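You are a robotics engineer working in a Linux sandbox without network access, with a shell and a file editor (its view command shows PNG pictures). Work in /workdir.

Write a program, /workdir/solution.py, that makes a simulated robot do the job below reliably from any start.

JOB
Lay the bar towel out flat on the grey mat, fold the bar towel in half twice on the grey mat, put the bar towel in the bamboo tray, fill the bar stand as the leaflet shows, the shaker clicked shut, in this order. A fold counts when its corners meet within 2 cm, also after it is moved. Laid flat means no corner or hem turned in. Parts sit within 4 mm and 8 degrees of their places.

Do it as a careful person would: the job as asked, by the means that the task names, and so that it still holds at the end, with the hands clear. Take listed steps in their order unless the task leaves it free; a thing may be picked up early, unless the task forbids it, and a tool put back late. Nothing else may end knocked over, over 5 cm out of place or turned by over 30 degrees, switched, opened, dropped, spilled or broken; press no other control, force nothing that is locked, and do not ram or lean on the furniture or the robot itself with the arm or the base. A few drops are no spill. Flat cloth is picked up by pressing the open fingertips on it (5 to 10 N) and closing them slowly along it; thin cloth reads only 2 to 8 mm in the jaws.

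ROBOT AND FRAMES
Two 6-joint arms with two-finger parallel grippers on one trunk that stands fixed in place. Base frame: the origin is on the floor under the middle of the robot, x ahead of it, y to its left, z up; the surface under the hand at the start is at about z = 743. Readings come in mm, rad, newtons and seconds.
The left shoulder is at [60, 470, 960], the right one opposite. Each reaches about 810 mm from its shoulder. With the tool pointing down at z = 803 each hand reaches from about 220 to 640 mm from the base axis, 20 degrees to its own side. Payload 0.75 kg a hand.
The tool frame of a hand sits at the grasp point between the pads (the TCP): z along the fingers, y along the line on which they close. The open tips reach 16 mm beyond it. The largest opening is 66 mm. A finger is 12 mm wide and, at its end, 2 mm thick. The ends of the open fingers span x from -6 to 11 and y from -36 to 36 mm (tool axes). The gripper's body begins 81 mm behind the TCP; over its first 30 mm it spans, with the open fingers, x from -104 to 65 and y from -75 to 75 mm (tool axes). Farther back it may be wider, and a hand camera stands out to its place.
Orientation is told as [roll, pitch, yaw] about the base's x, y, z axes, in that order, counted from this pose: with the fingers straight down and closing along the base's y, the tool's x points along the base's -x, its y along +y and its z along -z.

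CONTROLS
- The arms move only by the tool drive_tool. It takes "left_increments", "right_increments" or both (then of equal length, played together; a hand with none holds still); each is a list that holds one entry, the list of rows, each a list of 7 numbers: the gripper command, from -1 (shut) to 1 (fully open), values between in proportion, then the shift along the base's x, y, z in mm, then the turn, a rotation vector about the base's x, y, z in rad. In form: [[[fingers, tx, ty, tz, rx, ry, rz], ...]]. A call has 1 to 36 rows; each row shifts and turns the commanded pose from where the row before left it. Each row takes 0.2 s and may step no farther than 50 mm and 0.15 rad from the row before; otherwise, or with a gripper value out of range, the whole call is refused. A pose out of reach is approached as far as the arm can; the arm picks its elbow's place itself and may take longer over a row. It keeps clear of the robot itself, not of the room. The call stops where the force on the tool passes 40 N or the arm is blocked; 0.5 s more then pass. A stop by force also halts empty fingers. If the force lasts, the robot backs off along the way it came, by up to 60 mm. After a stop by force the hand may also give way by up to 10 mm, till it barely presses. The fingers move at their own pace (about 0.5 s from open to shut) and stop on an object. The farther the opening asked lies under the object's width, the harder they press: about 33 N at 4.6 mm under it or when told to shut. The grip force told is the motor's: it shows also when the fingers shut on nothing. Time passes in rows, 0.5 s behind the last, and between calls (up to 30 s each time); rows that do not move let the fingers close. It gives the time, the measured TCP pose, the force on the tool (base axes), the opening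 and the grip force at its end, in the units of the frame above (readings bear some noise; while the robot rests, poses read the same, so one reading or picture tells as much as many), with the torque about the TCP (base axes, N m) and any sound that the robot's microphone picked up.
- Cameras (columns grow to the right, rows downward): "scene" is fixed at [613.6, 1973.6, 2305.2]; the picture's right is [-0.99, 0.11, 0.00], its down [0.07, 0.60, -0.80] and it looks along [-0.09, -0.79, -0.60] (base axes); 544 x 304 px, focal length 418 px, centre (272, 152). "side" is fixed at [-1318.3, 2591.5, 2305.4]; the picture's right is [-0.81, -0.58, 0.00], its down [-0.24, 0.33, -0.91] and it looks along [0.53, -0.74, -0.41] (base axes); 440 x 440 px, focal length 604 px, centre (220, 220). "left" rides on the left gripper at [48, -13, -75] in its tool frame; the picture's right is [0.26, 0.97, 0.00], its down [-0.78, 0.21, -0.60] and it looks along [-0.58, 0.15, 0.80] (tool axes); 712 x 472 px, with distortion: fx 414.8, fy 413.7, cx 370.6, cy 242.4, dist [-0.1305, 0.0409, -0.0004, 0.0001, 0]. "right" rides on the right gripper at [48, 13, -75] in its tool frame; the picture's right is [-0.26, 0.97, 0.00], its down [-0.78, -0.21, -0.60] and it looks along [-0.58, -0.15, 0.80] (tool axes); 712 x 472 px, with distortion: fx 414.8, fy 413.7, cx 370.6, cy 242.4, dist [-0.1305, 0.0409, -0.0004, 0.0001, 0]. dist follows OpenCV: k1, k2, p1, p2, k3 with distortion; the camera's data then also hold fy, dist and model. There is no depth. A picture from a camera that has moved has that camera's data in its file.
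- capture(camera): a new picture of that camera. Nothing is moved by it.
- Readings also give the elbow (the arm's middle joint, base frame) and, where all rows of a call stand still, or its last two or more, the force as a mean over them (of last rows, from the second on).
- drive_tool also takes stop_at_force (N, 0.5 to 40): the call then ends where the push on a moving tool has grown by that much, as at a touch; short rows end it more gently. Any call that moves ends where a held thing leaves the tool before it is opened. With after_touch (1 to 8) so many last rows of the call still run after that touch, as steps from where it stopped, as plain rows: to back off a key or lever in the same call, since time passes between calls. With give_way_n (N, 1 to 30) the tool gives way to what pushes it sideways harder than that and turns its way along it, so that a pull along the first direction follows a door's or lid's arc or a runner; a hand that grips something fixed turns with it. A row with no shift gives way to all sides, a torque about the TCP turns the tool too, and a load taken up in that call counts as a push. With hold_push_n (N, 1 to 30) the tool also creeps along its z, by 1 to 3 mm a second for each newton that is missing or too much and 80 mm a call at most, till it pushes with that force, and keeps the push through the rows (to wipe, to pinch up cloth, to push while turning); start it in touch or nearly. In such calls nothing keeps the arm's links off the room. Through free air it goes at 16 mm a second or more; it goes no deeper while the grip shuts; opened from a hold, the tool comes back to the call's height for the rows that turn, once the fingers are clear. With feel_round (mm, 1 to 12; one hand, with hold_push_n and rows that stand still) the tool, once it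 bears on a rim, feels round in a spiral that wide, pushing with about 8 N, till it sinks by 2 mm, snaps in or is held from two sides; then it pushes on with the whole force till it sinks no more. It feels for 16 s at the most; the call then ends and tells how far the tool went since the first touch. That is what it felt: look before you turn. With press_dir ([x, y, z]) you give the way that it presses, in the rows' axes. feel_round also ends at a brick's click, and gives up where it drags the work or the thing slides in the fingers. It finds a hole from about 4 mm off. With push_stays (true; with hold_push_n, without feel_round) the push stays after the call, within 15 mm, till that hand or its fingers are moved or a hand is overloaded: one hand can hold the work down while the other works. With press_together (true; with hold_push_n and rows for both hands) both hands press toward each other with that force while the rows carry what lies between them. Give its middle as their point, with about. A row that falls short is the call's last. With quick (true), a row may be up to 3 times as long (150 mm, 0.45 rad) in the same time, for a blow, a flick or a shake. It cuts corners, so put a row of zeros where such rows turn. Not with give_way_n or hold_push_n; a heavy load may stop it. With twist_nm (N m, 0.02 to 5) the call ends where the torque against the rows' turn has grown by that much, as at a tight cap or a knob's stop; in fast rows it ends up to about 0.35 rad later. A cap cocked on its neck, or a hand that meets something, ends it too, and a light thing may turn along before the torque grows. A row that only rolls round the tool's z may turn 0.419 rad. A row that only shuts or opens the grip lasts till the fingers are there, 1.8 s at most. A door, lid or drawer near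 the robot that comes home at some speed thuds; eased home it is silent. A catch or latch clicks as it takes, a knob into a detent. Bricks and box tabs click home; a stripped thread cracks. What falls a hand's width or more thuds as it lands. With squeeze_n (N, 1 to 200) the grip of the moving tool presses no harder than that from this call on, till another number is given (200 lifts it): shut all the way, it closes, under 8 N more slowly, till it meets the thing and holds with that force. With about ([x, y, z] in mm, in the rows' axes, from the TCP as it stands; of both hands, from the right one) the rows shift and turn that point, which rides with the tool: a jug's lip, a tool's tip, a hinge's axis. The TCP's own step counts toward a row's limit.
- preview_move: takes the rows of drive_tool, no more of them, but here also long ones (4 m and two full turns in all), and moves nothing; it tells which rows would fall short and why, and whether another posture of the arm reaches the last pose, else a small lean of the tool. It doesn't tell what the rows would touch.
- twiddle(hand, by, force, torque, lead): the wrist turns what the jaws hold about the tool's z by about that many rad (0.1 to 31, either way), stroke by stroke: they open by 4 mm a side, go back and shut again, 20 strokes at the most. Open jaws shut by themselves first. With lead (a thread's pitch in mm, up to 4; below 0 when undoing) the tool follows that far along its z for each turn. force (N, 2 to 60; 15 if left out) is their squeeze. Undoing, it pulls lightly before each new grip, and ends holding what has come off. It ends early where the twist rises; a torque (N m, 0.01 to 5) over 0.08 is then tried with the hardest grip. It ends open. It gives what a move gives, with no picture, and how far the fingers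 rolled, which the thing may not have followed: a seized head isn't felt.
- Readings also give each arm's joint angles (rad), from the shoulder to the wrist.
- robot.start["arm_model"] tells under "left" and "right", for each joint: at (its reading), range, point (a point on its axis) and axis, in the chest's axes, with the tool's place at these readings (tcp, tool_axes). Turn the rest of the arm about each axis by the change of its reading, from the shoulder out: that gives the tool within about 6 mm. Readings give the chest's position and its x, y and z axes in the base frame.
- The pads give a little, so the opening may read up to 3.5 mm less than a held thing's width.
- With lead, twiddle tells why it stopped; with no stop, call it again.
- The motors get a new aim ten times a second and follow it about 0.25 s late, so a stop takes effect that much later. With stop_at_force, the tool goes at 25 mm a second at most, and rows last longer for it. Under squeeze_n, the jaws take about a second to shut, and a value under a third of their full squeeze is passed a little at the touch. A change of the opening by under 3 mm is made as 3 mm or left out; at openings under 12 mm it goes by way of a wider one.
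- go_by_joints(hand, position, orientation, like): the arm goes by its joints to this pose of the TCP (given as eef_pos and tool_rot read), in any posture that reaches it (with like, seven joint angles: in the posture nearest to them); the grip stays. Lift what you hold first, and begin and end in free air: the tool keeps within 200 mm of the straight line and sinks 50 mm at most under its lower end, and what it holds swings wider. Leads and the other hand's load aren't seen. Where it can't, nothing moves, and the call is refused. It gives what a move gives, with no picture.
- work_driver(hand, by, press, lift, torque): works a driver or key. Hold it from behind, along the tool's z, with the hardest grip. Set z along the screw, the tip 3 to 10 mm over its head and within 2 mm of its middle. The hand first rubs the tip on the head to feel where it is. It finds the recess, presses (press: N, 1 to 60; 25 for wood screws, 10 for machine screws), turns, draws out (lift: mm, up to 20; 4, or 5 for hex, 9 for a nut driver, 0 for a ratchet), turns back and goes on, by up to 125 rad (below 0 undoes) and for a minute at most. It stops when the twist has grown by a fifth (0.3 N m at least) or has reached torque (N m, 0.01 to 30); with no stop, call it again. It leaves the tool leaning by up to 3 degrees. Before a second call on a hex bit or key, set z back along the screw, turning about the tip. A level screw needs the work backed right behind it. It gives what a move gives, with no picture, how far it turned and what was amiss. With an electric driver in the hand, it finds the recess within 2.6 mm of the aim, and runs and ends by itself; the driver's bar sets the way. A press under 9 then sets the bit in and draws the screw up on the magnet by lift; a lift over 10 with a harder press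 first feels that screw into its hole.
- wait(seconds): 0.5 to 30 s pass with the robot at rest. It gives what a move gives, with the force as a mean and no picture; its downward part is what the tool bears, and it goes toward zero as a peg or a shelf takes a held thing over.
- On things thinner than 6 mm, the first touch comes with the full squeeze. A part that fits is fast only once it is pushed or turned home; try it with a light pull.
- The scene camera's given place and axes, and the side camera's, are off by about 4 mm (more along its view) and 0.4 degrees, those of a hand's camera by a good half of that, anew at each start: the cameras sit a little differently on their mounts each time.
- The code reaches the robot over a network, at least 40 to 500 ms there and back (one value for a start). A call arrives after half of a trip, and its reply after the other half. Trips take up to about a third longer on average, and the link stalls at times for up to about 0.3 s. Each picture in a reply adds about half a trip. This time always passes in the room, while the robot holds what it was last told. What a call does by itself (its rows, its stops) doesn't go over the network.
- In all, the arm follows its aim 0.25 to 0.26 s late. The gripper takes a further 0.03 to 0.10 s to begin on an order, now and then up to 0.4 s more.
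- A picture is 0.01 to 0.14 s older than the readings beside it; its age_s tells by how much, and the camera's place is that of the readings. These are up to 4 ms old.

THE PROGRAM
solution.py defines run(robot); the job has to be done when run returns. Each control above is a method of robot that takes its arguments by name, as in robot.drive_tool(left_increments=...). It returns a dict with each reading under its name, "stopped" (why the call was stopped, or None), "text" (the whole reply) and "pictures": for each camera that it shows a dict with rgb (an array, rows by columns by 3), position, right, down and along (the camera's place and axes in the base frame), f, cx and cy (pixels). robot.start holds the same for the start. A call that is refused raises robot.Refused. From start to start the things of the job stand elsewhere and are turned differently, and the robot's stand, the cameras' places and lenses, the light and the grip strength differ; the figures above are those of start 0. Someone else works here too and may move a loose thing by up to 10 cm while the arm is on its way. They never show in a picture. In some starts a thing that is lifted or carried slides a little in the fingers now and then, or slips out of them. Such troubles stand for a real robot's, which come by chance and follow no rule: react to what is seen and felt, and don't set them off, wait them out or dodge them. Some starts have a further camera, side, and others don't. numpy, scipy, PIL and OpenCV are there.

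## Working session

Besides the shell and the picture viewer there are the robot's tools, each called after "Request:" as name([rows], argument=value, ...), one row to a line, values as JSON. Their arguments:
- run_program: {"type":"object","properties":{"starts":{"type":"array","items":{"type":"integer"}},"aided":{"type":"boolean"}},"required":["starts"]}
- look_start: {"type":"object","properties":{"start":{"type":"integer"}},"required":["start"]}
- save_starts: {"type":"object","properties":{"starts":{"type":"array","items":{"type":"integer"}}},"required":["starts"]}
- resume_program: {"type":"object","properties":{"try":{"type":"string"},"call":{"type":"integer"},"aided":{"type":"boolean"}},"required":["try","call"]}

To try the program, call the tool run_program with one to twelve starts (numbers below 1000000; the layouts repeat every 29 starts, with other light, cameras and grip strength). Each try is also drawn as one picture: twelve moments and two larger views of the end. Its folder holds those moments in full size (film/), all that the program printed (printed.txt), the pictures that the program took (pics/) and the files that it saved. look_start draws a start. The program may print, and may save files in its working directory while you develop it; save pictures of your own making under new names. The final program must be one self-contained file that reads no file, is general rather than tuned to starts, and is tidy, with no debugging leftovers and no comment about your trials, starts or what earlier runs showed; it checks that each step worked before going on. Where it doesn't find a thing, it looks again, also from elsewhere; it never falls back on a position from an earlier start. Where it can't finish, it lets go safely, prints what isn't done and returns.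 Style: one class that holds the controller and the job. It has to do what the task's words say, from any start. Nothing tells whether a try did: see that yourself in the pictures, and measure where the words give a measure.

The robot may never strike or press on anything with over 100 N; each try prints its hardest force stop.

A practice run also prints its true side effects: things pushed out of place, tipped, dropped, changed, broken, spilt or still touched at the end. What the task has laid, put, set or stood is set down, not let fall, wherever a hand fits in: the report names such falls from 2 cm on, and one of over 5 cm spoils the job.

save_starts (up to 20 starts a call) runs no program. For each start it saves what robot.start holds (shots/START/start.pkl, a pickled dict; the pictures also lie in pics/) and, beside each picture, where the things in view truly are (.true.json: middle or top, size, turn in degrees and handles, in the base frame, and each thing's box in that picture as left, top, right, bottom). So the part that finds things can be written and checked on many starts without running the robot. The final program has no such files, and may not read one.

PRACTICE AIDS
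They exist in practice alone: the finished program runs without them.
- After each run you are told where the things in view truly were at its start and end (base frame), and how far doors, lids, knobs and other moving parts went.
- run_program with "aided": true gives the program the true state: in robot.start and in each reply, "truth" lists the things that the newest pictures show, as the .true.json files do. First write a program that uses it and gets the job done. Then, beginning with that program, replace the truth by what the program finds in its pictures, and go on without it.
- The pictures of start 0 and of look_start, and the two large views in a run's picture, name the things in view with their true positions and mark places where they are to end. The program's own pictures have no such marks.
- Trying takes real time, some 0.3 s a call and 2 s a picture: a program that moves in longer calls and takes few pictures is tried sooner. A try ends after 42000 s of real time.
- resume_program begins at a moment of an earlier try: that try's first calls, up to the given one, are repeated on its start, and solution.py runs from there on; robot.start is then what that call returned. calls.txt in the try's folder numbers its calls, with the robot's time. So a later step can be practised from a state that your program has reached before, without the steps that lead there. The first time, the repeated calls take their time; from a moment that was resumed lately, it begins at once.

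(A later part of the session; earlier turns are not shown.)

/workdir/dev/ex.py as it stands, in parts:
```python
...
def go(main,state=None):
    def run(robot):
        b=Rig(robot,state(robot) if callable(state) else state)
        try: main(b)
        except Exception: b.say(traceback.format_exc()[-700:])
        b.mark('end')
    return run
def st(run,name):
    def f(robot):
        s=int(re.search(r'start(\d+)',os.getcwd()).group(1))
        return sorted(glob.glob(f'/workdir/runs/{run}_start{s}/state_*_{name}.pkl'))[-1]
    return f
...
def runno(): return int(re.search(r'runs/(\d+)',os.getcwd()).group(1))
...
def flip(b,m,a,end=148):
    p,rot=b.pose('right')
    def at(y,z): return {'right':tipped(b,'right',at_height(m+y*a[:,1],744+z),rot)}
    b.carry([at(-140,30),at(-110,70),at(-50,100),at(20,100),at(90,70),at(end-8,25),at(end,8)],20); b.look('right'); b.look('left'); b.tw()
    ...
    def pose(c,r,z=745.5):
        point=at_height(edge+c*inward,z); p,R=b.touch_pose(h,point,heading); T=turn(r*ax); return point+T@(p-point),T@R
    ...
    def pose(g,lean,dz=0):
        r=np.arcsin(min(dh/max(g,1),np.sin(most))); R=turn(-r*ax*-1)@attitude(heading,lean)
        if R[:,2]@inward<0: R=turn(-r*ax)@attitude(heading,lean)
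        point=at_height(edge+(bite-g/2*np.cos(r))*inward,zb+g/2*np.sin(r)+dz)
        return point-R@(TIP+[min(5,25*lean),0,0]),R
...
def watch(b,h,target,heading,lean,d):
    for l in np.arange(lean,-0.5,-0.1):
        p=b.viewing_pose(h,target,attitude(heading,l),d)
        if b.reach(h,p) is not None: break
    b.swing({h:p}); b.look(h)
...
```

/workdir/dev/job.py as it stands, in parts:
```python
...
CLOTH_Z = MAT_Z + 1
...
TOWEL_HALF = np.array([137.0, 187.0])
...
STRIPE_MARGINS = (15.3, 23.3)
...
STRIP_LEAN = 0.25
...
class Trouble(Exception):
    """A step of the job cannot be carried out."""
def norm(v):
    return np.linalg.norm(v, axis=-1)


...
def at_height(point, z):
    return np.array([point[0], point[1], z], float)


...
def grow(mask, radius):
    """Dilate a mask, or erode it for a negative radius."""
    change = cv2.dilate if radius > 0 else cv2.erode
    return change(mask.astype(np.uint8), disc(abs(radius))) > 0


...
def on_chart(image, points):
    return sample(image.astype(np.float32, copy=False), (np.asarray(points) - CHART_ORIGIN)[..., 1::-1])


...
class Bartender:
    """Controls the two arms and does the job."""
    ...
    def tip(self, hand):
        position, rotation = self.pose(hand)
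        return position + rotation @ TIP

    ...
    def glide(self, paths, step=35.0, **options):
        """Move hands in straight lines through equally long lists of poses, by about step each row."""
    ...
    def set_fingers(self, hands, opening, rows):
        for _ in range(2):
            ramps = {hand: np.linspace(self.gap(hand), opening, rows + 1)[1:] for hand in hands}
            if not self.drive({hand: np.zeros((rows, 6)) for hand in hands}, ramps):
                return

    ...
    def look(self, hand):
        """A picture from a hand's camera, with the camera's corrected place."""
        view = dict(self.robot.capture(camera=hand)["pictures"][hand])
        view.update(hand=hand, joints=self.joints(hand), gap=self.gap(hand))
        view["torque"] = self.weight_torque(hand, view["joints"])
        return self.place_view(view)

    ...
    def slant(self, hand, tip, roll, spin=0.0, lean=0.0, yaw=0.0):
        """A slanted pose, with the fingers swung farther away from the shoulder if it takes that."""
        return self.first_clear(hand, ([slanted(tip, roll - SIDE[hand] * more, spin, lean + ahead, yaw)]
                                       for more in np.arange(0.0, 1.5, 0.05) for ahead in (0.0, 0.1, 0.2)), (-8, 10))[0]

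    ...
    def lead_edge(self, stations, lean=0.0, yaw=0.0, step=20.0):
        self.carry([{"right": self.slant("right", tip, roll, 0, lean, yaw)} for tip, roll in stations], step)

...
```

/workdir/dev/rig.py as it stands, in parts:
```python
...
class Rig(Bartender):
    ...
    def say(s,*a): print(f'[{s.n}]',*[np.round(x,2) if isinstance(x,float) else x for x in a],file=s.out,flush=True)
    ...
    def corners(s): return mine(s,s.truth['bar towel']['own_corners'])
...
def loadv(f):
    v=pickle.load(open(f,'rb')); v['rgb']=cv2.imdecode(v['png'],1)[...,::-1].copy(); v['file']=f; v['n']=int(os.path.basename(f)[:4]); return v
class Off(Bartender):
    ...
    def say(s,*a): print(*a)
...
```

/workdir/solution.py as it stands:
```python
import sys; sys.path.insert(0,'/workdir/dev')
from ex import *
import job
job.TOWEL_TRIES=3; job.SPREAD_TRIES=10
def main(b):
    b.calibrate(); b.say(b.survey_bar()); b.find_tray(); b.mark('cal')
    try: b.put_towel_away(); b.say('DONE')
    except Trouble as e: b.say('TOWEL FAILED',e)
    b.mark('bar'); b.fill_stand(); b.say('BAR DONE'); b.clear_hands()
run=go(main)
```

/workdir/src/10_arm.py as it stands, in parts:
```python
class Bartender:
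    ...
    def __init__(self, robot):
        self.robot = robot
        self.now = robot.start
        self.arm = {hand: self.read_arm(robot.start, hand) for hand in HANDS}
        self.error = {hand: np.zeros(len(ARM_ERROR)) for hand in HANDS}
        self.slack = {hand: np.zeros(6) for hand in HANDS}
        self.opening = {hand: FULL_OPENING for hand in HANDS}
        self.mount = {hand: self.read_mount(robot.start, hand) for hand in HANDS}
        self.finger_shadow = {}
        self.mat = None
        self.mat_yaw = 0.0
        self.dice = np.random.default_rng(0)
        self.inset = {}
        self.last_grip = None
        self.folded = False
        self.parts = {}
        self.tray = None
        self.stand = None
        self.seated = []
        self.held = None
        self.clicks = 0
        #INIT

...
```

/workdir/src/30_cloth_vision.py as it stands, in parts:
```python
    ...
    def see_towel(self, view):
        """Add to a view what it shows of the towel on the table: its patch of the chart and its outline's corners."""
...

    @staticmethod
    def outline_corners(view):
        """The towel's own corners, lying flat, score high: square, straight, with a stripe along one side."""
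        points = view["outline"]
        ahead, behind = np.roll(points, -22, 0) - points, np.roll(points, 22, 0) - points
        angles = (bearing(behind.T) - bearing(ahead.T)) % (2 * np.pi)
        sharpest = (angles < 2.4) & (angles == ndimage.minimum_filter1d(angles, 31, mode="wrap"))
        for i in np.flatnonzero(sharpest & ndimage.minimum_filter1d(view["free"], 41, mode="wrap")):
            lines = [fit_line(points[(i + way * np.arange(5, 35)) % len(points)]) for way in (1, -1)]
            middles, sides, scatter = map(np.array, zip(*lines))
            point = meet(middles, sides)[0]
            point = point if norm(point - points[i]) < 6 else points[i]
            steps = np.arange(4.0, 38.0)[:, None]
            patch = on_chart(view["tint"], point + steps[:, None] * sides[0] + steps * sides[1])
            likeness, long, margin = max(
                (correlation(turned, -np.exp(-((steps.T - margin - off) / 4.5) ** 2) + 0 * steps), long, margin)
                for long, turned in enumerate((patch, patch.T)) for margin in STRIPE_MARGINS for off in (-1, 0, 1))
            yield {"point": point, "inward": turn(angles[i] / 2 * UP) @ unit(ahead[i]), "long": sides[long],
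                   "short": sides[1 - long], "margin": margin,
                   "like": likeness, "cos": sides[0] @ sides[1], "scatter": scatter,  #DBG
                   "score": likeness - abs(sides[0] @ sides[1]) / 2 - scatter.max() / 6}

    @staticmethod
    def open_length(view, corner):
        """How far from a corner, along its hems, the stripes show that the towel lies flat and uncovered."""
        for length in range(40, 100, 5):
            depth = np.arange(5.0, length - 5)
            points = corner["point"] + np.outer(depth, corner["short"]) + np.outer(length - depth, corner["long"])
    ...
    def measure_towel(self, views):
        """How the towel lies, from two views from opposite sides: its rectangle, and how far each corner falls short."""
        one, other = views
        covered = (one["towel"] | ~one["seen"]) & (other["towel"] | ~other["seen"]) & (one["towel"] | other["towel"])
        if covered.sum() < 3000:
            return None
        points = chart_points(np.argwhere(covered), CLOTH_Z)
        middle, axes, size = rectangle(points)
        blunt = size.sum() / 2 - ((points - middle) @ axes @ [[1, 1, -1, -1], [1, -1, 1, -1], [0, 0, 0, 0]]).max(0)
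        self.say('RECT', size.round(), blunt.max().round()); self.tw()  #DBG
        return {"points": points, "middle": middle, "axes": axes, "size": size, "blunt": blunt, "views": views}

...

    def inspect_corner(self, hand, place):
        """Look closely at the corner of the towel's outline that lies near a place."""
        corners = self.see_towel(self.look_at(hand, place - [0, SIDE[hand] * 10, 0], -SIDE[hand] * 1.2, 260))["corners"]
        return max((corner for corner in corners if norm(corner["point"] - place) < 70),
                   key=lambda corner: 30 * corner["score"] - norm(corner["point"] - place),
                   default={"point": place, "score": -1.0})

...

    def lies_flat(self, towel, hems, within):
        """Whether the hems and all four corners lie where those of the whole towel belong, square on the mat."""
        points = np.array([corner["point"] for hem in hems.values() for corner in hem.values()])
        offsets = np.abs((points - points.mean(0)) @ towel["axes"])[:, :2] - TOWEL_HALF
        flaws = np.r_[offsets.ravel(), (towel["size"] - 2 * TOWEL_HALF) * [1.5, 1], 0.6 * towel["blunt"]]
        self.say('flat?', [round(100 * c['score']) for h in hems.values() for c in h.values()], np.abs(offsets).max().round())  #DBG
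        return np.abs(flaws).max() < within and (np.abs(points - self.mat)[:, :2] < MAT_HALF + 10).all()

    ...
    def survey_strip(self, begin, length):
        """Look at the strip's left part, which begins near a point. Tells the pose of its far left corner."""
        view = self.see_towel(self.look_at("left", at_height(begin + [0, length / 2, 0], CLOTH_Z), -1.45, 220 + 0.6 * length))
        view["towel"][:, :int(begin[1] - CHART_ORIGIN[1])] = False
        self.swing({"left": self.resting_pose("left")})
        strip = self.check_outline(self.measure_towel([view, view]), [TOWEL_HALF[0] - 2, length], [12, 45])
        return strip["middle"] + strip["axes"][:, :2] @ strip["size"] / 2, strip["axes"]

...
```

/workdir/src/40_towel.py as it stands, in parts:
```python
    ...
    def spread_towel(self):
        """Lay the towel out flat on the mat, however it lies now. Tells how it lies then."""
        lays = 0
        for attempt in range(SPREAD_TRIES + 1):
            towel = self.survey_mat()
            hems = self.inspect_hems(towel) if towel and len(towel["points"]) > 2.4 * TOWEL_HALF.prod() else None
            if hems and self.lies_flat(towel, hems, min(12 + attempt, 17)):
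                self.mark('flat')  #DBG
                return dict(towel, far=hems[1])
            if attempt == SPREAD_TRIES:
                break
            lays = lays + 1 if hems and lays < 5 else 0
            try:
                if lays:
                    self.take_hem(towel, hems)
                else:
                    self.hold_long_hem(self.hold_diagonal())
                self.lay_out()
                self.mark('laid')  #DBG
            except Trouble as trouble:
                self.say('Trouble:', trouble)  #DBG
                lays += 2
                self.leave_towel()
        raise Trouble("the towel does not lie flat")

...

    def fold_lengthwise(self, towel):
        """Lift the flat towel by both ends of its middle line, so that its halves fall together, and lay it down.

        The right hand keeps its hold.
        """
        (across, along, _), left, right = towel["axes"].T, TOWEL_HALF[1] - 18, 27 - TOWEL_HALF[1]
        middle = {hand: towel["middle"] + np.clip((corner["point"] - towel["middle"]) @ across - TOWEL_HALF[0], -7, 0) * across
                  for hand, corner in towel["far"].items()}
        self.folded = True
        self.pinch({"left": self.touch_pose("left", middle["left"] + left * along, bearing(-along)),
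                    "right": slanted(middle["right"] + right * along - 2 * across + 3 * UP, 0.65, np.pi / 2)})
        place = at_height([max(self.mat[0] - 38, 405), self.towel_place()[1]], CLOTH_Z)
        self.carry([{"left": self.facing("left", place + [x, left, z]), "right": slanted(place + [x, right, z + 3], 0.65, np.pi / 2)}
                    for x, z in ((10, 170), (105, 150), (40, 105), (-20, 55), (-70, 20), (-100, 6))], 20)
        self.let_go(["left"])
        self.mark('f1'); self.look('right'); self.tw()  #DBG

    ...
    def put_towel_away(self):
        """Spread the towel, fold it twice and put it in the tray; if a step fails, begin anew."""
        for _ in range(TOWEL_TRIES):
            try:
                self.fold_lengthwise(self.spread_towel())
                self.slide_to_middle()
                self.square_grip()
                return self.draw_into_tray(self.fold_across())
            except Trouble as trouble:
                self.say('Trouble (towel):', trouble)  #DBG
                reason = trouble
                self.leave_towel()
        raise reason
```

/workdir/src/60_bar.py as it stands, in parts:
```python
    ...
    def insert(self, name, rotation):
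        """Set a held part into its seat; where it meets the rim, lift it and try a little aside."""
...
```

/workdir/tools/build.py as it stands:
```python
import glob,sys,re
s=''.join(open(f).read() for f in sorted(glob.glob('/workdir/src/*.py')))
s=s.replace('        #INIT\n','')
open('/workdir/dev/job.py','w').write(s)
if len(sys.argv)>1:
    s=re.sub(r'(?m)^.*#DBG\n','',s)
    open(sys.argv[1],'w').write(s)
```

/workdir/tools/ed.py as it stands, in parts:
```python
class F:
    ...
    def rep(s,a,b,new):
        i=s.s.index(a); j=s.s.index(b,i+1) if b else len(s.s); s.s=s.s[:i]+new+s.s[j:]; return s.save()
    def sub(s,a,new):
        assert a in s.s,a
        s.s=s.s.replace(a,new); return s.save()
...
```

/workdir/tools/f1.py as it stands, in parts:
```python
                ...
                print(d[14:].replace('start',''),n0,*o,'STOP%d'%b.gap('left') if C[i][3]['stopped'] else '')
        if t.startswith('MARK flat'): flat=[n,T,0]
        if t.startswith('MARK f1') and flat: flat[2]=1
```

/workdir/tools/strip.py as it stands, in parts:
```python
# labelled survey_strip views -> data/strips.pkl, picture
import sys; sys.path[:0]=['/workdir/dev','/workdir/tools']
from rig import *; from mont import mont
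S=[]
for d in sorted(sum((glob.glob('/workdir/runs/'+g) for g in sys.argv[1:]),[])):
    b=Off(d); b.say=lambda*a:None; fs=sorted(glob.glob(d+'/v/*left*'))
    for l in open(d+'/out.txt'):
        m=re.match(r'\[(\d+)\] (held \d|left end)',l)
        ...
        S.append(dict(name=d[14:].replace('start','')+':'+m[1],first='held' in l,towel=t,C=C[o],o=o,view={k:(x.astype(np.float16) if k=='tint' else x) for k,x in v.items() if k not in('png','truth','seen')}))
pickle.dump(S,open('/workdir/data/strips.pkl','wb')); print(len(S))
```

View /workdir/view/a.jpg

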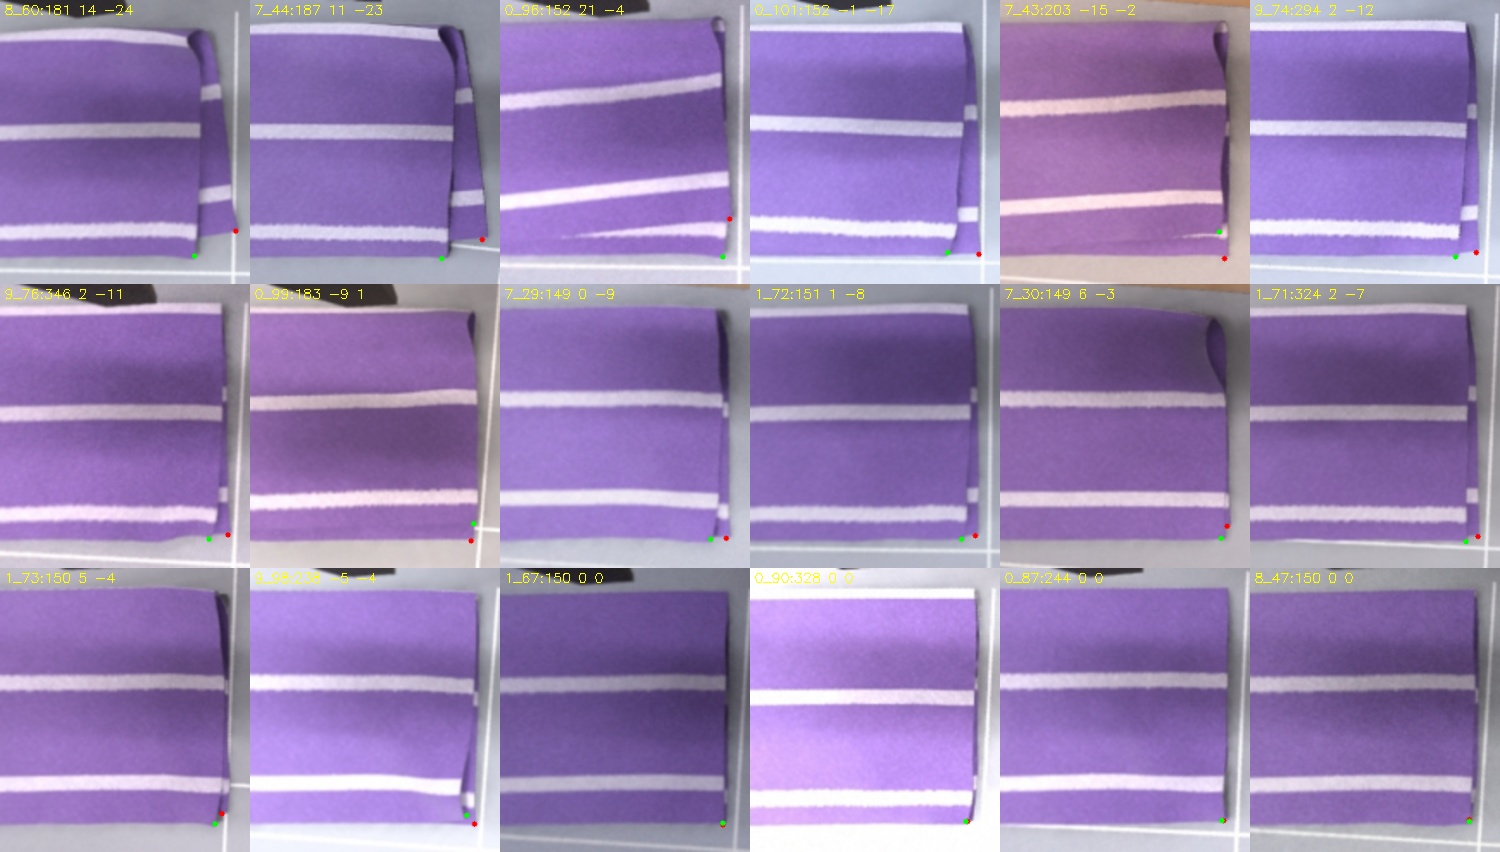

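```bash
cd /workdir && python3 - <<'E'
import sys; sys.path.insert(0,'tools')
from ed import *
f=F('30_cloth_vision.py')
f.rep('''    @staticmethod
    def check_outline''','    def inspect_corner','''    @staticmethod
    def top_shortfall(view, towel, margin):
        """How far the top layer's corner lies inside the outline's, going by where its outer stripe breaks off."""
        points = towel["corner"] + np.dstack(np.mgrid[-50:20, -92:23]) @ towel["axes"].T[:2]
        tint, inside = on_chart(view["tint"], points), grow(on_chart(view["towel"], points) > 0.5, -2)
        white = ndimage.gaussian_filter1d(np.clip(1 - tint / np.percentile(tint, 80), 0, 1) * inside, 2, 0)
        track = [white[:, 3].argmax()] * 6
        for column in white.T[6:]:
            low = max(track[-5] - 2, 0)
            if column[low:low + 5].max() < 0.6 * white[track[0], 3]:
                break
            track.append(low + column[low:low + 5].argmax())
        return norm(np.maximum([50 - track[-5] - margin, 92 - len(track)], 0))

    def check_fold(self, towel, size, within, margin):
        """Pass on a folded towel whose outline and top layer leave no room for corners that lie apart."""
        if towel is None or (np.abs(towel["size"] - size) > within).any() or towel["blunt"].max() > 20:
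            raise Trouble("the corners of the folded towel do not meet")
        self.say('short', [round(self.top_shortfall(view, towel, margin)) for view in towel["views"]])  #DBG
        if np.mean([self.top_shortfall(view, towel, margin) for view in towel["views"]]) > 14:
            raise Trouble("the top layer of the folded towel falls short")
        return towel

    def check_folds(self, towel):
        return self.check_fold(towel, TOWEL_HALF - [2, 3], 12, self.margins[-1])

''')
f.sub('''        return {"points": points, "middle": middle, "axes": axes, "size": size, "blunt": blunt, "views": views}''',
'''        return {"points": points, "middle": middle, "axes": axes, "size": size, "blunt": blunt, "views": views,
                "corner": middle + axes[:, :2] @ size / 2}''')
f.sub('''        strip = self.check_outline(self.measure_towel([view, view]), [TOWEL_HALF[0] - 2, length], [12, 45])
        return strip["middle"] + strip["axes"][:, :2] @ strip["size"] / 2, strip["axes"]''',
'''        strip = self.check_fold(self.measure_towel([view, view]), [TOWEL_HALF[0] - 2, length], [12, 45], self.margins[1])
        return strip["corner"], strip["axes"]''')
E
python3 tools/build.py
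cat > tools/strip3.py <<'E'
import sys; sys.path[:0]=['/workdir/dev','/workdir/tools']
from rig import *
S=pickle.load(open('/workdir/data/strips.pkl','rb'))
# margins seen at the flat inspection
for first in (True,False):
  o=[]
  for s in sorted([s for s in S if s['first']==first],key=lambda s:-norm((s['C'][1]-s['C'][0])[:2])):
    t=s['towel']; v=s['view']; t['corner']=t['middle']+t['axes'][:,:2]@t['size']/2
    r,n=s['name'].split(':'); txt=open('/workdir/runs/'+r.replace('_','_start')+'/out.txt').read(); txt=txt[:txt.index('[%s]'%n)]; txt=txt[:txt.rindex('MARK flat')]; txt=txt[txt.rindex('TRUE')+5:]
    T=np.array(eval(txt[:txt.index(']]')+2])); m=15.3 if T[1,0]>T[0,0] else 23.3
    o.append('%d:%d'%(norm((s['C'][1]-s['C'][0])[:2]),Bartender.top_shortfall(v,t,m)))
  print(*o)
E
python3 tools/strip3.py
```

```text
37:8 26:14 22:14 21:21 18:11 14:12 12:9 10:12 10:5 9:3 8:5 7:5 7:5 7:2 5:3 5:2 5:3 5:4 4:3 4:4 4:4 4:2 4:3 4:2 4:3 3:3 3:3 3:3 3:3 3:4 3:3 3:3 3:3 3:3 2:4 2:3 2:2 2:2 2:2 2:3 2:3 2:4 1:3 1:4 1:4 1:1 1:4 1:5 1:4 0:2 0:3 0:3
28:17 26:18 22:21 18:12 15:12 12:10 11:6 10:10 9:5 8:6 7:2 7:6 7:2 7:9 6:1 6:4 5:4 5:7 5:4 4:4 4:3 4:5 4:4 4:4 4:4 3:3 3:4 3:4 3:3 3:3 3:3 3:2 3:5 3:4 2:6 2:3 2:3 2:2 2:3 2:4 2:4 1:2 1:3 1:3 1:3 1:3 1:3 1:2 0:4 0:5 0:3
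```

```bash
cd /workdir && python3 - <<'E'
import sys; sys.path.insert(0,'tools')
from ed import *
f=F('30_cloth_vision.py')
f.sub('''        points = towel["corner"] + np.dstack(np.mgrid[-50:20, -92:23]) @ towel["axes"].T[:2]
''','''        across, along, _ = ((towel["points"] - towel["corner"]) @ towel["axes"]).T
        points = towel["corner"] + (np.dstack(np.mgrid[-50:20, -92:23]) + [0, along[across > -50].max()]) @ towel["axes"].T[:2]
''')
E
python3 tools/build.py
sed -i "s/t\['corner'\]=t\['middle'\]/t['points']=chart_points(np.argwhere(v['towel']),CLOTH_Z); t['corner']=t['middle']/" tools/strip3.py; python3 tools/strip3.py
cat > tools/stack.py <<'E'
# labelled twice-folded views -> data/stacks.pkl
import sys; sys.path[:0]=['/workdir/dev','/workdir/tools']
from rig import *
S=[]
for d in sorted(sum((glob.glob('/workdir/runs/'+g) for g in sys.argv[1:]),[])):
    b=Off(d); b.say=lambda*a:None; T=m=None
    for l in open(d+'/out.txt'):
        if 'TRUE' in l: T=np.array(eval(l[l.index('[['):l.index(']]')+2]))
        if 'MARK flat' in l: m=23.3 if T[1,0]>T[0,0] else 15.3
        if 'RECT' in l and m and (np.abs(np.array(l.split('[')[2].split(']')[0].split(),float)-[140,190])<25).all():
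            n=int(l[1:l.index(']')]); fs=sorted(f for f in glob.glob(d+'/v/*') if int(os.path.basename(f)[:4])<=n)[-2:]
            vs=[b.see_towel(loadv(f)) for f in fs]; b.truth=vs[1]['truth']; C=b.corners()
            if norm(C[:,None]-C).max()>100 or (S and np.abs(S[-1]['C']-C).max()<1): continue
            t=b.measure_towel(vs); t['views']=[{k:(x.astype(np.float16) if k=='tint' else x) for k,x in v.items() if k not in('png','truth','seen')} for v in vs]
            S.append(dict(name=d[14:].replace('start','')+':%d'%n,tray=C[0,1]<b.mat[1]-220,towel=t,C=C,m=m))
pickle.dump(S,open('/workdir/data/stacks.pkl','wb')); print(len(S))
E
python3 tools/stack.py '081_*' '089_*' '090_*' '068_*' '067_*'
cat > tools/stack2.py <<'E'
import sys; sys.path[:0]=['/workdir/dev','/workdir/tools']
from rig import *
S=pickle.load(open('/workdir/data/stacks.pkl','rb')); D=lambda s:norm((s['C'][:,None]-s['C'])[...,:2]).max()
for tray in (0,1):
    print(*['%d:%d%s'%(D(s),np.mean([Bartender.top_shortfall(v,s['towel'],s['m']) for v in s['towel']['views']]),'x' if (np.abs(s['towel']['size']-TOWEL_HALF+[2,3])>12).any() or s['towel']['blunt'].max()>20 else '') for s in sorted(S,key=D)[::-1] if s['tray']==tray])
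E
python3 tools/stack2.py
```

```text
37:11 26:20 22:16 21:22 18:14 14:13 12:11 10:13 10:6 9:4 8:6 7:6 7:7 7:2 5:3 5:3 5:3 5:4 4:4 4:4 4:4 4:3 4:4 4:3 4:3 3:3 3:4 3:3 3:3 3:4 3:4 3:4 3:4 3:3 2:4 2:3 2:4 2:3 2:3 2:4 2:3 2:5 1:4 1:4 1:5 1:2 1:5 1:6 1:4 0:2 0:2 0:4
28:23 26:23 22:22 18:14 15:12 12:11 11:8 10:11 9:6 8:7 7:3 7:7 7:4 7:9 6:4 6:5 5:4 5:8 5:4 4:5 4:4 4:5 4:4 4:4 4:4 3:3 3:5 3:5 3:4 3:3 3:4 3:3 3:6 3:3 2:6 2:4 2:3 2:3 2:4 2:4 2:5 1:3 1:3 1:3 1:3 1:3 1:3 1:2 0:5 0:5 0:3
100
64:76x 61:10 41:44x 38:13 35:12 31:10 24:4 23:12 20:7 20:8 20:3 19:14 19:5 17:7 17:7 16:7 16:13 15:8 14:7 13:7 13:2 13:6 12:9 12:6 12:8 11:5 11:5 11:7 10:2 10:4 10:4 9:5 9:3 9:8 9:6 9:8 8:10 8:4 7:14 7:6 7:3 6:5 6:5 6:6 5:5 5:6 5:6 5:4 4:3 3:4
91:84x 60:42x 59:80x 57:3 49:15 36:13 33:4 22:2 20:2 19:17 19:10 18:1 17:14 17:6 17:1 17:15 15:11 13:6 13:2 13:10 13:3 12:6 12:8 12:8 12:9 11:3 11:5 10:4 10:7 10:7 10:5 10:2 9:5 9:3 9:4 9:4 8:3 7:2 7:3 7:2 7:30x 6:2 6:2 6:3 5:2 4:2 4:3 3:1 2:2 2:2
```

```bash
cd /workdir && cat >> tools/stack2.py <<'E'
for s in S:
    t=s['towel']; e=[[Bartender.top_shortfall(v,t,m) for v in t['views']] for m in (s['m'],99)]
    if D(s)>=19 or np.mean(e[0])>11:
        K=(s['C']-t['corner'])@t['axes']; K=K[np.argsort(K[:,2])]
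        print(s['name'],'T' if s['tray'] else 'M',int(D(s)),np.round(e).astype(int).tolist(),t['size'].round(),t['blunt'].round(),K.round().astype(int).tolist())
E
python3 tools/stack2.py | tail -n +3
```

```text
067_32:183 T 60 [[45, 40], [45, 40]] [158. 189.] [24. 20.  0. 16.] [[-21, -3, 3], [14, -43, 3], [-19, -3, 5], [-26, 2, 7]]
067_43:210 M 61 [[18, 4], [17, 0]] [132. 180.] [4. 1. 4. 2.] [[-1, 2, 0], [-16, 0, 2], [-9, -5, 2], [-55, -27, 3]]
067_43:229 T 57 [[6, 0], [6, 0]] [133. 181.] [ 5.  1. -1.  5.] [[0, -4, 3], [-50, -32, 6], [-11, -7, 7], [-2, -10, 7]]
068_60:188 M 41 [[53, 37], [50, 33]] [133. 195.] [ 3. -2. 23.  4.] [[-14, -10, 0], [1, -33, 0], [-5, 6, 2], [-32, -25, 13]]
068_64:158 M 19 [[6, 4], [6, 4]] [133. 183.] [4. 0. 5. 4.] [[-1, -12, 0], [-3, 1, 0], [-4, -18, 2], [-2, -2, 3]]
068_66:185 M 20 [[11, 6], [5, 3]] [133. 182.] [ 8. -1.  1.  4.] [[2, -10, 0], [-8, 4, 0], [2, -14, 1], [-9, -1, 3]]
081_62:176 T 7 [[55, 6], [55, 6]] [143. 166.] [ 1.  4.  4. 12.] [[-10, 2, -3], [-9, 2, -2], [-5, 4, 0], [-5, -3, 7]]
081_67:176 T 19 [[22, 12], [22, 12]] [134. 188.] [ 4. -1. -4.  2.] [[1, -2, 3], [0, -1, 5], [0, -20, 6], [0, -21, 8]]
081_67:213 T 59 [[77, 84], [71, 83]] [116. 212.] [28. 18. 47. 31.] [[-90, -94, -3], [-57, -98, -3], [-91, -49, 0], [-72, -78, 0]]
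081_67:240 T 91 [[86, 82], [85, 82]] [141. 207.] [-1. 52. 57.  7.] [[-56, -45, -3], [-73, -59, 2], [-40, -102, 3], [1, -112, 4]]
081_67:266 M 64 [[68, 84], [63, 82]] [128. 211.] [15. 31. 44. 53.] [[-72, -77, -3], [-79, -59, -2], [-122, -37, 0], [-103, -28, 0]]
081_67:460 M 16 [[27, 0], [27, 0]] [134. 185.] [ 9.  3. -1.  4.] [[-2, -2, 2], [-17, -9, 4], [-3, -5, 5], [-1, -9, 11]]
081_67:479 T 17 [[22, 8], [22, 8]] [135. 187.] [ 5. -0. -2.  4.] [[-5, -17, 7], [-1, -20, 8], [0, -3, 9], [-1, -4, 12]]
081_68:337 M 38 [[26, 1], [26, 1]] [136. 185.] [9. 3. 4. 2.] [[-11, 1, 0], [-7, -1, 1], [-19, -37, 13], [-4, -12, 15]]
081_68:356 T 49 [[24, 8], [23, 8]] [138. 187.] [ 6. -1.  5.  9.] [[-1, -3, 3], [0, -4, 4], [-20, -50, 14], [-5, -23, 20]]
081_71:350 T 15 [[16, 7], [16, 7]] [137. 186.] [ 5. -1.  4.  1.] [[-2, -2, 3], [-1, -4, 4], [-3, -1, 9], [-2, -16, 12]]
081_72:177 T 20 [[4, 0], [4, 0]] [139. 186.] [1. 1. 5. 2.] [[-5, -1, 3], [-6, -2, 4], [-2, 4, 6], [0, -16, 10]]
081_73:157 M 19 [[21, 8], [21, 8]] [139. 187.] [11.  7. 10.  3.] [[-10, -1, 1], [1, -10, 4], [4, -15, 5], [-5, -5, 7]]
081_73:176 T 17 [[20, 9], [20, 9]] [137. 185.] [ 6.  0. -2.  4.] [[-2, -1, 4], [-1, -17, 7], [0, -18, 10], [0, -4, 11]]
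089_74:301 M 23 [[21, 4], [21, 4]] [136. 188.] [ 4.  2. 18.  1.] [[-6, -12, 0], [-3, -21, 1], [-2, 2, 1], [-1, -12, 4]]
089_76:372 T 19 [[17, 4], [17, 4]] [139. 186.] [0. 2. 2. 2.] [[-3, -2, 3], [-2, -5, 4], [-1, 3, 7], [-4, -16, 10]]
089_89:160 M 20 [[11, 3], [10, 3]] [133. 185.] [ 5. -1.  3.  4.] [[0, -12, 0], [-3, 3, 0], [1, -17, 1], [-7, -3, 3]]
090_101:159 M 24 [[6, 3], [6, 3]] [138. 186.] [ 9.  3. 17.  2.] [[-10, -4, 0], [-9, -19, 2], [-8, 5, 7], [1, -13, 9]]
090_101:178 T 22 [[4, 0], [4, 0]] [139. 183.] [ 4. -1.  8. -1.] [[-7, 1, 4], [-7, -10, 5], [-8, 6, 9], [1, -15, 12]]
090_102:531 M 7 [[29, 0], [29, 0]] [136. 184.] [11.  2.  5.  2.] [[-5, 0, 7], [-5, -4, 7], [-9, -7, 9], [-2, -3, 10]]
090_87:251 M 35 [[25, 0], [25, 0]] [132. 183.] [ 6. -0. -1.  3.] [[-1, 0, 0], [-1, 0, 3], [-30, -21, 7], [0, -6, 22]]
090_87:270 T 33 [[9, 0], [9, 0]] [133. 186.] [3. 2. 2. 3.] [[-1, -1, 3], [-1, -1, 7], [-26, -23, 8], [-1, -12, 25]]
090_96:159 M 31 [[14, 6], [14, 6]] [140. 184.] [8. 7. 4. 7.] [[-3, -2, 0], [5, -9, 0], [-25, 2, 1], [4, -8, 2]]
090_96:178 T 36 [[16, 10], [16, 10]] [145. 185.] [9. 5. 2. 5.] [[-9, -1, 3], [2, -14, 3], [-29, 3, 4], [4, -14, 4]]
090_99:190 M 20 [[6, 0], [6, 0]] [140. 178.] [ 7. -0. 11.  4.] [[-9, -2, 0], [-19, -1, 2], [-2, -2, 3], [1, -1, 6]]
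```

```bash
cd /workdir && python3 - <<'E'
import sys; sys.path.insert(0,'tools')
from ed import *
f=F('30_cloth_vision.py')
f.sub('def top_shortfall(view, towel, margin):','def stripe_end(view, towel):')
f.sub('''"""How far the top layer's corner lies inside the outline's, going by where its outer stripe breaks off."""''','''"""How far inside a folded towel's far side and left end the outer stripe of its top layer breaks off."""''')
f.sub('''        return norm(np.maximum([50 - track[-5] - margin, 92 - len(track)], 0))''','''        return 50 - track[-5], 92 - len(track)''')
f.rep('''        self.say('short',''','''            raise Trouble("the top layer''','''        shortfall = np.mean([self.stripe_end(view, towel) for view in towel["views"]], axis=0) - [margin, 0]
        self.say('short', shortfall.round().astype(int).tolist())  #DBG
        if norm(np.maximum(shortfall, 0)) > 13.5:
''')
f=F('40_towel.py')
f.sub('return dict(towel, far=hems[1])','return towel, hems').sub('Tells how it lies then.','Tells how it and its corners lie then.')
f.sub('def fold_lengthwise(self, towel):','def fold_lengthwise(self, towel, hems):').sub('towel["far"].items()','hems[1].items()').sub('self.fold_lengthwise(self.spread_towel())','self.fold_lengthwise(*self.spread_towel())')
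f.sub('''        self.folded = True
        self.pinch''','''        self.margins = self.stripe_margins(hems)
        self.say('margins', self.margins, [(m - towel["middle"]) @ across for m in middle.values()])  #DBG
        self.folded = True
        self.pinch''')
F('30_cloth_vision.py').sub('''    def lies_flat(''','''    @staticmethod
    def stripe_margins(hems):
        """How far the outer stripes lie from the near (-1) and the far (1) hem."""
        vote = sum(way * max(corner["score"], 0) * (corner["margin"] - np.mean(STRIPE_MARGINS))
                   for way, hem in hems.items() for corner in hem.values())
        return dict(zip((-1, 1) if vote > 0 else (1, -1), STRIPE_MARGINS))

    def lies_flat(''').sub('default={"point": place, "score": -1.0})','default={"point": place, "score": -1.0, "margin": 0.0})')
F('10_arm.py').sub('''        self.last_grip = None
''','''        self.margins = {}
        self.last_grip = None
''')
s=open('tools/stack2.py').read().replace("S=pickle","Bartender.top_shortfall=lambda v,t,m:norm(np.maximum(np.mean([Bartender.stripe_end(v,t) for v in t['views']],0)-[m,0],0))\nS=pickle").replace("e=[[Bartender.top_shortfall(v,t,m) for v in t['views']] for m in (s['m'],99)]","e=[[Bartender.stripe_end(v,t)[1] for v in t['views']]]")
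s=s[:s.index('    if D(s)>=19')]+"    if s['tray']: print('%d,z%d:%d'%(D(s),s['C'][:,2].max()-744,e[0][0]-e[0][1]),end=' ')\n"
open('tools/stack2.py','w').write(s)
E
python3 tools/build.py; python3 tools/stack2.py; echo; python3 tools/lg.py 090 87 213 252; python3 tools/lg.py 081 68 298 338; python3 tools/lg.py 067 43 170 211; cat dev/ex.py | tail -30; cat dev/tray2.py | head -20
```

```text
64:75x 61:8 41:44x 38:13 35:7 31:10 24:4 23:12 20:7 20:8 20:1 19:14 19:5 17:7 17:7 16:7 16:12 15:8 14:6 13:7 13:1 13:6 12:6 12:3 12:6 11:5 11:5 11:7 10:0 10:4 10:3 9:4 9:3 9:8 9:6 9:5 8:10 8:4 7:11 7:6 7:2 6:5 6:2 6:6 5:5 5:1 5:1 5:3 4:2 3:1
91:84x 60:42x 59:80x 57:1 49:15 36:13 33:2 22:1 20:0 19:17 19:10 18:0 17:14 17:6 17:1 17:15 15:11 13:6 13:1 13:10 13:2 12:5 12:8 12:8 12:9 11:3 11:4 10:3 10:7 10:7 10:5 10:1 9:5 9:0 9:1 9:4 8:2 7:2 7:3 7:1 7:30x 6:1 6:1 6:2 5:1 4:1 4:2 3:0 2:1 2:1
13,z8:3 7,z6:5 60,z7:5 5,z6:5 57,z7:9 10,z8:4 13,z5:6 11,z6:7 11,z8:5 13,z7:8 10,z8:3 17,z11:5 13,z9:8 2,z9:6 7,z7:2 7,z7:49 19,z8:10 59,z0:-12 91,z4:3 17,z12:14 49,z20:15 15,z12:9 20,z10:8 17,z11:11 6,z8:7 17,z6:3 12,z8:10 4,z8:8 19,z10:13 10,z8:9 12,z8:7 10,z19:10 6,z7:9 9,z13:15 9,z8:9 4,z8:6 7,z16:6 9,z12:7 12,z8:8 22,z12:5 8,z13:10 9,z16:15 12,z11:7 33,z25:13 6,z9:6 3,z18:7 2,z8:6 36,z4:6 10,z8:10 18,z9:5 
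== 87
flat? [25, 86, 82, 83] 13 213:*flat pinch left 2.5, right 2.5 221:*f1 T -15 194 3|-16 193 1|-14 -184 3|-14 -175 6; 0.5 761
228 beside 1.9 [-9 25.7 -2.4] T -14 192 3|-16 192 1|-20 -186 1|-18 -174 2; 0.34 851
231 slid [ 2.7 -6.2 -60.6] T -14 192 3|-16 192 1|-20 -186 1|-18 -174 2; 0.34 852
239 RECT [138 279] 7 T -18 186 4|-18 186 1|-8 -189 10|-9 -178 10; 0.5 772
239 held 63.49 35.74 2.5 T -18 186 4|-18 186 1|-8 -189 10|-9 -178 10; 0.5 772
244 RECT [139 135] 4 T -9 -6 4|-9 -5 1|4 -368 70|3 -360 68; 0.47 833
244 left end [-63.8 -46.5 1 ] 0.03 T -9 -6 4|-9 -5 1|4 -368 70|3 -360 68; 0.47 833
245 flipped [-0.8 2.7 19.4] 2.2 T -9 -5 4|-9 -5 1|-9 -11 25|-38 -29 8; 0.25 791 248:*f2
251 RECT [132 183] 5 T -9 -5 4|-9 -5 1|-7 -11 23|-36 -28 8; 0.26 769
251 short [25, -11]
== 68
flat? [83, 70, 81, 80] 9 298:*flat pinch left 2.5, right 2.1 308:*f1 T -22 -209 1|-33 -183 3|-14 163 1|-19 165 1; 0.49 762
314 beside 1.8 [-7.5 26.3 4.5] T -24 -210 1|-35 -182 3|-14 163 1|-19 165 1; 0.35 851
317 slid [ 4.5 -5 -58.7] T -24 -210 1|-35 -182 2|-14 163 1|-19 165 1; 0.35 849
325 RECT [133 274] 9 T -18 -216 6|-25 -198 4|-16 155 1|-20 158 1; 0.5 777
325 held 69.51 40.78 2.2 T -18 -216 6|-25 -198 4|-16 155 1|-20 158 1; 0.5 777
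330 RECT [133 142] 8 T 1 -375 40|-9 -359 34|-14 -8 1|-18 -6 1; 0.5 808
330 left end [-72.1 -58.1 1 ] 0.06 T 1 -375 40|-9 -359 34|-14 -8 1|-18 -6 1; 0.5 808
331 flipped [ 0.7 2.1 19.9] 2.2 T -7 -33 36|-22 -54 25|-14 -8 1|-18 -6 1; 0.27 793 334:*f2
337 RECT [137 185] 10 T -11 -19 16|-25 -44 14|-14 -8 2|-18 -6 1; 0.27 763
337 short [24, -1]
== 43
flat? [86, 85, 80, 85] 6 176:*flat pinch left 2.8, right 1.8 184:*f1
198 RECT [137 290] 12 T -36 183 5|-22 186 1|-13 -189 6|-12 -188 8; 0.5 766
198 held 79.19 25.42 2.4 T -36 183 5|-22 186 1|-13 -189 6|-12 -188 8; 0.5 766
203 RECT [138 147] 8 T -37 -22 4|-22 -18 1|2 -388 36|1 -389 38; 0.5 804
203 left end [-98.7 -50.3 1 ] 0.08 T -37 -22 4|-22 -18 1|2 -388 36|1 -389 38; 0.5 804
204 flipped [ 1.5 2.6 21.8] 2.4 T -37 -21 3|-22 -18 1|-33 -25 7|-74 -51 5; 0.26 789 207:*f2
210 RECT [132 180] 4 T -37 -21 3|-22 -18 1|-29 -26 3|-74 -51 4; 0.26 767
    b.come_down({h:b.touch_pose(h,at_height(p,CLOTH_Z),heading)},w)
def stroke(b,h,p,q,f,w=14):
    press_at(b,h,p,bearing(p-q),w); n=int(norm(q-p)/7)+1
    b.drive({h:np.r_[np.zeros((3,6)),np.tile(np.r_[at_height(q-p,0)/n,0,0,0],(n,1))]},**pressing(f)); b.say('stroke',b.tip(h)-q,b.force(h),b.now['stopped']); b.rise([h],60)
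def pin(b,h,p,f=12):
    press_at(b,h,p,-SIDE[h]*np.pi/2,50); b.drive({h:np.zeros((5,6))},push_stays=True,**pressing(f))
def insp(b,h,p):
    c=b.inspect_corner(h,at_height(p,CLOTH_Z)); b.say('corner',h,round(c['score'],2)); b.tw(); return c
def ypose(h,tip,lean,yaw):
    R=turn(yaw*UP)@turn([-SIDE[h]*lean,0,0])@attitude(-np.pi/2)
    return np.array(tip,float)-R@TIP,R
def rq(b,*a):
    b.look('right'); b.say(*a,b.tip('right')-b.mat,b.tip('left')-b.mat,b.gap('right'),b.gap('left'),np.round(b.corners()-b.mat).astype(int).tolist(),b.truth['bar towel']['top_z'])
def handover(b,yaw=0.3,up=(75,18,88),down=44):
    h='right'; t0=b.tip(h); u=compass(yaw+np.pi/2); t=at_height(t0,MAT_Z)+up
    b.glide({h:[ypose(h,t0+[15,3,40],0.65,0.1),ypose(h,t,0.65,yaw)]},15); t=b.tip(h); rp(b,'lifted')
    l=t+27*u+2*UP; b.opening['left']=44
    b.swing({'left':ypose('left',l+50*u+50*UP,1.0,yaw)}); b.glide({'left':[ypose('left',l,1.0,yaw)]},12); b.settle({'left':ypose('left',l,1.0,yaw)},2.5,1)
    b.set_fingers(['left'],0,4); rq(b,'taken')
    b.set_fingers([h],34,2); rq(b,'open')
    b.glide({h:[ypose(h,t-down*UP+6*u,0.9,yaw)]},10); rq(b,'slid')
    b.set_fingers([h],0,4); rq(b,'closed')
    b.set_fingers(['left'],30,2); b.glide({'left':[ypose('left',l+30*u+60*UP,1.0,yaw)]},20)
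    a=np.r_[t0[0]+50,t0[1],MAT_Z+8,0.8,2,0.7]
    watch(b,'left',a[:3],-0.55,0.5,250); rp(b,'free')
    b.glide({h:[sp(a[:3]+[8,5,20],.85,2,.9),sp(a[:3],*a[3:])]},15); rp(b,'laid')
    for d,rest,n in (([0,0,-2],[0.8,30,0.6],4),([0,2,0],[0.8,30,0.0],6),([0,0,2],[0.78,0,0],8)):
        c=np.r_[a[:3]+d,rest]; smove(b,a,c,n); a=c
    rp(b,'pivoted')
    b.shift([h],[0,0,60]); rp(b,'up'); rq(b,'up')
import sys; sys.path.insert(0,'/workdir/dev')
from ex import *
import job
V=eval(open('/workdir/dev/variants.txt').read())
def top(b,tag):
    C=b.corners(); i=b.order
    b.say(tag,*['%+d,%+d'%tuple(C[j][:2]-C[i[0]][:2]) for j in i[1:]],'| bottom',(C[i[0]]-b.c0).round(),'gap',b.gap('right'),b.truth['bar towel']['top_z'])
def main(b):
    v=V[runno()]; b.say(v); job.EDGE_ROLL=0.7
    for k,x in v.items(): setattr(job,k,x)
    b.opening=dict.fromkeys(HANDS,66.)
    t=b.survey_mat(); C=b.corners(); b.order=np.argsort(C[:,2]); b.c0=C[b.order[0]]; top(b,'mat')
    b.tw=lambda:None; o=b.lead_edge
    def le(*a,**k):
        b.look('right'); top(b,'grip'); o(*a,**k); b.look('right'); top(b,'drawn')
    def te(hand,point,along,inward,*a):
        edge=point-job.BACK_BITE*inward; P=v['P']; e=P[-1]
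        P=[P[0]]*4+P+[(e[0],min(e[1],.35*max(w,14)),w) for w in slow_closing(e[2])[5:]]
        path=[edge_pose(edge+x*inward,inward,attitude(bearing(along),0),z,w) for x,z,w in P]; W=np.array([p[2] for p in P],float); I=increments(path); k=4+len(v['P'])
        b.come_down({hand:path[0]},W[0]); b.look(hand)
```

```bash
cd /workdir && head -32 dev/ex.py; grep -n -A6 '^def watch\|^def runno' dev/ex.py; tail -3 dev/tray2.py; sed -n '238,247p' runs/090_start87/calls.txt | cut -c1-100; ls runs/090_start87/*.pkl
```

```text
from rig import *
def go(main,state=None):
    def run(robot):
        b=Rig(robot,state(robot) if callable(state) else state)
        try: main(b)
        except Exception: b.say(traceback.format_exc()[-700:])
        b.mark('end')
    return run
def st(run,name):
    def f(robot):
        s=int(re.search(r'start(\d+)',os.getcwd()).group(1))
        return sorted(glob.glob(f'/workdir/runs/{run}_start{s}/state_*_{name}.pkl'))[-1]
    return f
def overview(b,hands=HANDS):
    g={}
    for h in hands:
        R=attitude(-SIDE[h]*1.57,0.0)
        p=b.mat+[-70,SIDE[h]*310,340]
        while b.reach(h,(p,R)) is None: p=p+[0,SIDE[h]*8,-3]
        g[h]=(p,R)
    b.opening={h:66 for h in HANDS}
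    b.swing(g)
    vs=[b.see_towel(b.look(h)) for h in hands]; b.tw(); return vs
def tc(b): return b.corners()
def down(b,h,p,heading=None):
    heading=b.outward(h,p) if heading is None else heading
    q,R=b.touch_pose(h,at_height(p,744),heading)
    b.swing({h:(q+60*UP,R)}); b.glide({h:[(q+4*UP,R)]},25)
def hold(b,h,p,n=14):
    b.opening[h]=40; down(b,h,p); b.drive({h:np.zeros((4,6))},hold_push_n=n,press_dir=[0,0,-1],push_stays=True)
def wipe(b,h,p,q,n=2,w=0):
    b.opening[h]=w; down(b,h,p); b.drive({h:np.zeros((3,6))},hold_push_n=n,press_dir=[0,0,-1])
41:def runno(): return int(re.search(r'runs/(\d+)',os.getcwd()).group(1))
42-def sv(b,n):
43-    views,pts=b.survey_mat(); m,a,s=rectangle(pts); b.say('RECT',n,m-b.mat,bearing(a[:,0]),s,len(pts)); b.mark(n); return views,m,a,s
44-def peek(b,h,target,heading,d=300):
45-    v=b.look_at(h,target,heading,d); b.tw(); return v
46-def edge_pinch(b,h,edge,inward,bite=36,w=50,roll=0.05,push=8,layers=2):
47-    side=np.sign(inward[1]); heading=bearing(inward)-side*np.pi/2
--
151:def watch(b,h,target,heading,lean,d):
152-    for l in np.arange(lean,-0.5,-0.1):
153-        p=b.viewing_pose(h,target,attitude(heading,l),d)
154-        if b.reach(h,p) is not None: break
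155-    b.swing({h:p}); b.look(h)
156-def step(b,h,shift,opening,n=2,spin=(0,0,0)):
157-    b.drive({h:np.tile(np.r_[shift,spin]/n,(n,1))},{h:opening}); b.look(h); b.look(OTHER[h]); b.say('step',shift,opening,b.tip(h)-b.mat,np.round(b.corners()-b.mat).astype(int).tolist())
    except Trouble as e: b.say(e)
    top(b,'tray')
run=go(main,lambda r:st('068' if 'start63' in os.getcwd() else '081','cal')(r))
238 475.4 s capture
239 477.5 s drive_tool
240 477.7 s capture
241 481.0 s drive_tool
242 483.9 s drive_tool
243 484.1 s capture
244 487.3 s drive_tool
245 492.1 s drive_tool
246 492.3 s capture
247 494.0 s drive_tool
runs/090_start87/calls.pkl
runs/090_start87/state_157_W.pkl
runs/090_start87/state_170_laid.pkl
runs/090_start87/state_202_laid.pkl
runs/090_start87/state_213_flat.pkl
runs/090_start87/state_221_f1.pkl
runs/090_start87/state_248_f2.pkl
runs/090_start87/state_264_tray.pkl
runs/090_start87/state_270_bar.pkl
runs/090_start87/state_291_heldtin.pkl
runs/090_start87/state_327_helddome.pkl
runs/090_start87/state_358_heldcap.pkl
runs/090_start87/state_396_heldjigger.pkl
runs/090_start87/state_501_heldjigger.pkl
runs/090_start87/state_546_heldbottle.pkl
runs/090_start87/state_584_heldmuddler.pkl
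runs/090_start87/state_611_end.pkl
runs/090_start87/state_64_cal.pkl
```

```bash
cd /workdir
cat > dev/flip.py <<'E'
import sys; sys.path.insert(0,'/workdir/dev')
from ex import *
V=eval(open('/workdir/dev/variants.txt').read())
E={87:([-63.8,-46.5,1],.03),68:([-72.1,-58.1,1],.06),43:([-98.7,-50.3,1],.08)}
def main(b):
    e,yaw=E[b.start_no]; end=b.mat+e; start=b.tip('right'); b.opening={'left':66.,'right':0.}
    def rq(*a): b.look('left'); b.look('right'); b.say(*a,b.tip('right')-b.mat,np.round(b.corners()-b.mat).astype(int).tolist())
    watch(b,'left',end+[40,-30,30],-1.75,0.5,330); rq('start')
    for part,z,roll in V[runno()]:
        b.lead_edge([(at_height(start+part*(end-start),CLOTH_Z+z),roll)],STRIP_LEAN,yaw); rq(part,z,np.arcsin(b.pose('right')[1][1,2]))
    b.set_fingers(["right"], 18, 2)
    b.glide({"right": [b.slant("right", end + [0, y, z], -0.5, 0, STRIP_LEAN) for y, z in ((15, 24), (35, 45), (35, 90))]}, 12); rq('free')
run=go(main,lambda r:st({'87':'090','68':'081','43':'067'}[os.getcwd()[-2:]],'f1')(r))
E
echo '{91:[(p,z,.55-1.1*p) for p,z in ((0.12, 90), (0.35, 120), (0.6, 110), (0.85, 65), (0.92,45),(0.97, 30), (1, 16))]}' > dev/variants.txt; cp dev/flip.py solution.py
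```

```text
(no output)
```

Request:
resume_program(try="090_start87", call=244, aided=true)

```text
start 87: the program ran to its end; ended at 510 s after 29 calls; force stops 0; side effects: none; picture: runs/091_start87/film.png
truly, at the start (base frame, mm): bar towel middle [674.0, -397.0, 763.0], its own corners [[721.0, -451.0, 752.0], [776.0, -385.0, 743.0], [745.0, -347.0, 758.0], [612.0, -490.0, 741.0]], 19% lying open; grey mat top [456.0, -30.0, 743.0], turned -90.0 degrees; towel tray top [392.0, -413.0, 746.0], turned -86.0 degrees; bamboo bar stand middle [597.0, 416.0, 755.0], turned 65.0 degrees; gold shaker tin middle [389.0, 514.0, 790.0], turned -4.0 degrees; gold jigger middle [357.0, 265.0, 777.0], turned -46.0 degrees; small bitters bottle middle [382.0, 429.0, 785.0], turned 95.0 degrees; wooden muddler middle [327.0, 443.0, 802.0], turned -121.0 degrees; gold strainer dome middle [447.0, 260.0, 764.0], turned -162.0 degrees; gold shaker cap middle [418.0, 361.0, 751.0], turned 12.0 degrees; bamboo tray middle [392.0, -413.0, 751.0], turned -86.0 degrees
truly, at the end (base frame, mm): bar towel middle [388.0, -130.0, 748.0], its own corners [[447.0, -35.0, 747.0], [447.0, -34.0, 744.0], [450.0, -45.0, 766.0], [420.0, -58.0, 748.0]], 26% lying open; grey mat top [456.0, -30.0, 743.0], turned -90.0 degrees; towel tray top [396.0, -413.0, 746.0], turned -86.0 degrees; bamboo bar stand middle [597.0, 416.0, 755.0], turned 65.0 degrees; gold shaker tin middle [389.0, 514.0, 790.0], turned -4.0 degrees; gold jigger middle [357.0, 265.0, 777.0], turned -46.0 degrees; small bitters bottle middle [382.0, 429.0, 785.0], turned 95.0 degrees; wooden muddler middle [327.0, 443.0, 802.0], turned -121.0 degrees; gold strainer dome middle [447.0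, 260.0, 764.0], turned -162.0 degrees; gold shaker cap middle [418.0, 361.0, 751.0], turned 12.0 degrees; bamboo tray middle [396.0, -413.0, 751.0], turned -86.0 degrees; leaflet middle [828.0, 170.0, 873.0], turned -88.0 degrees
```

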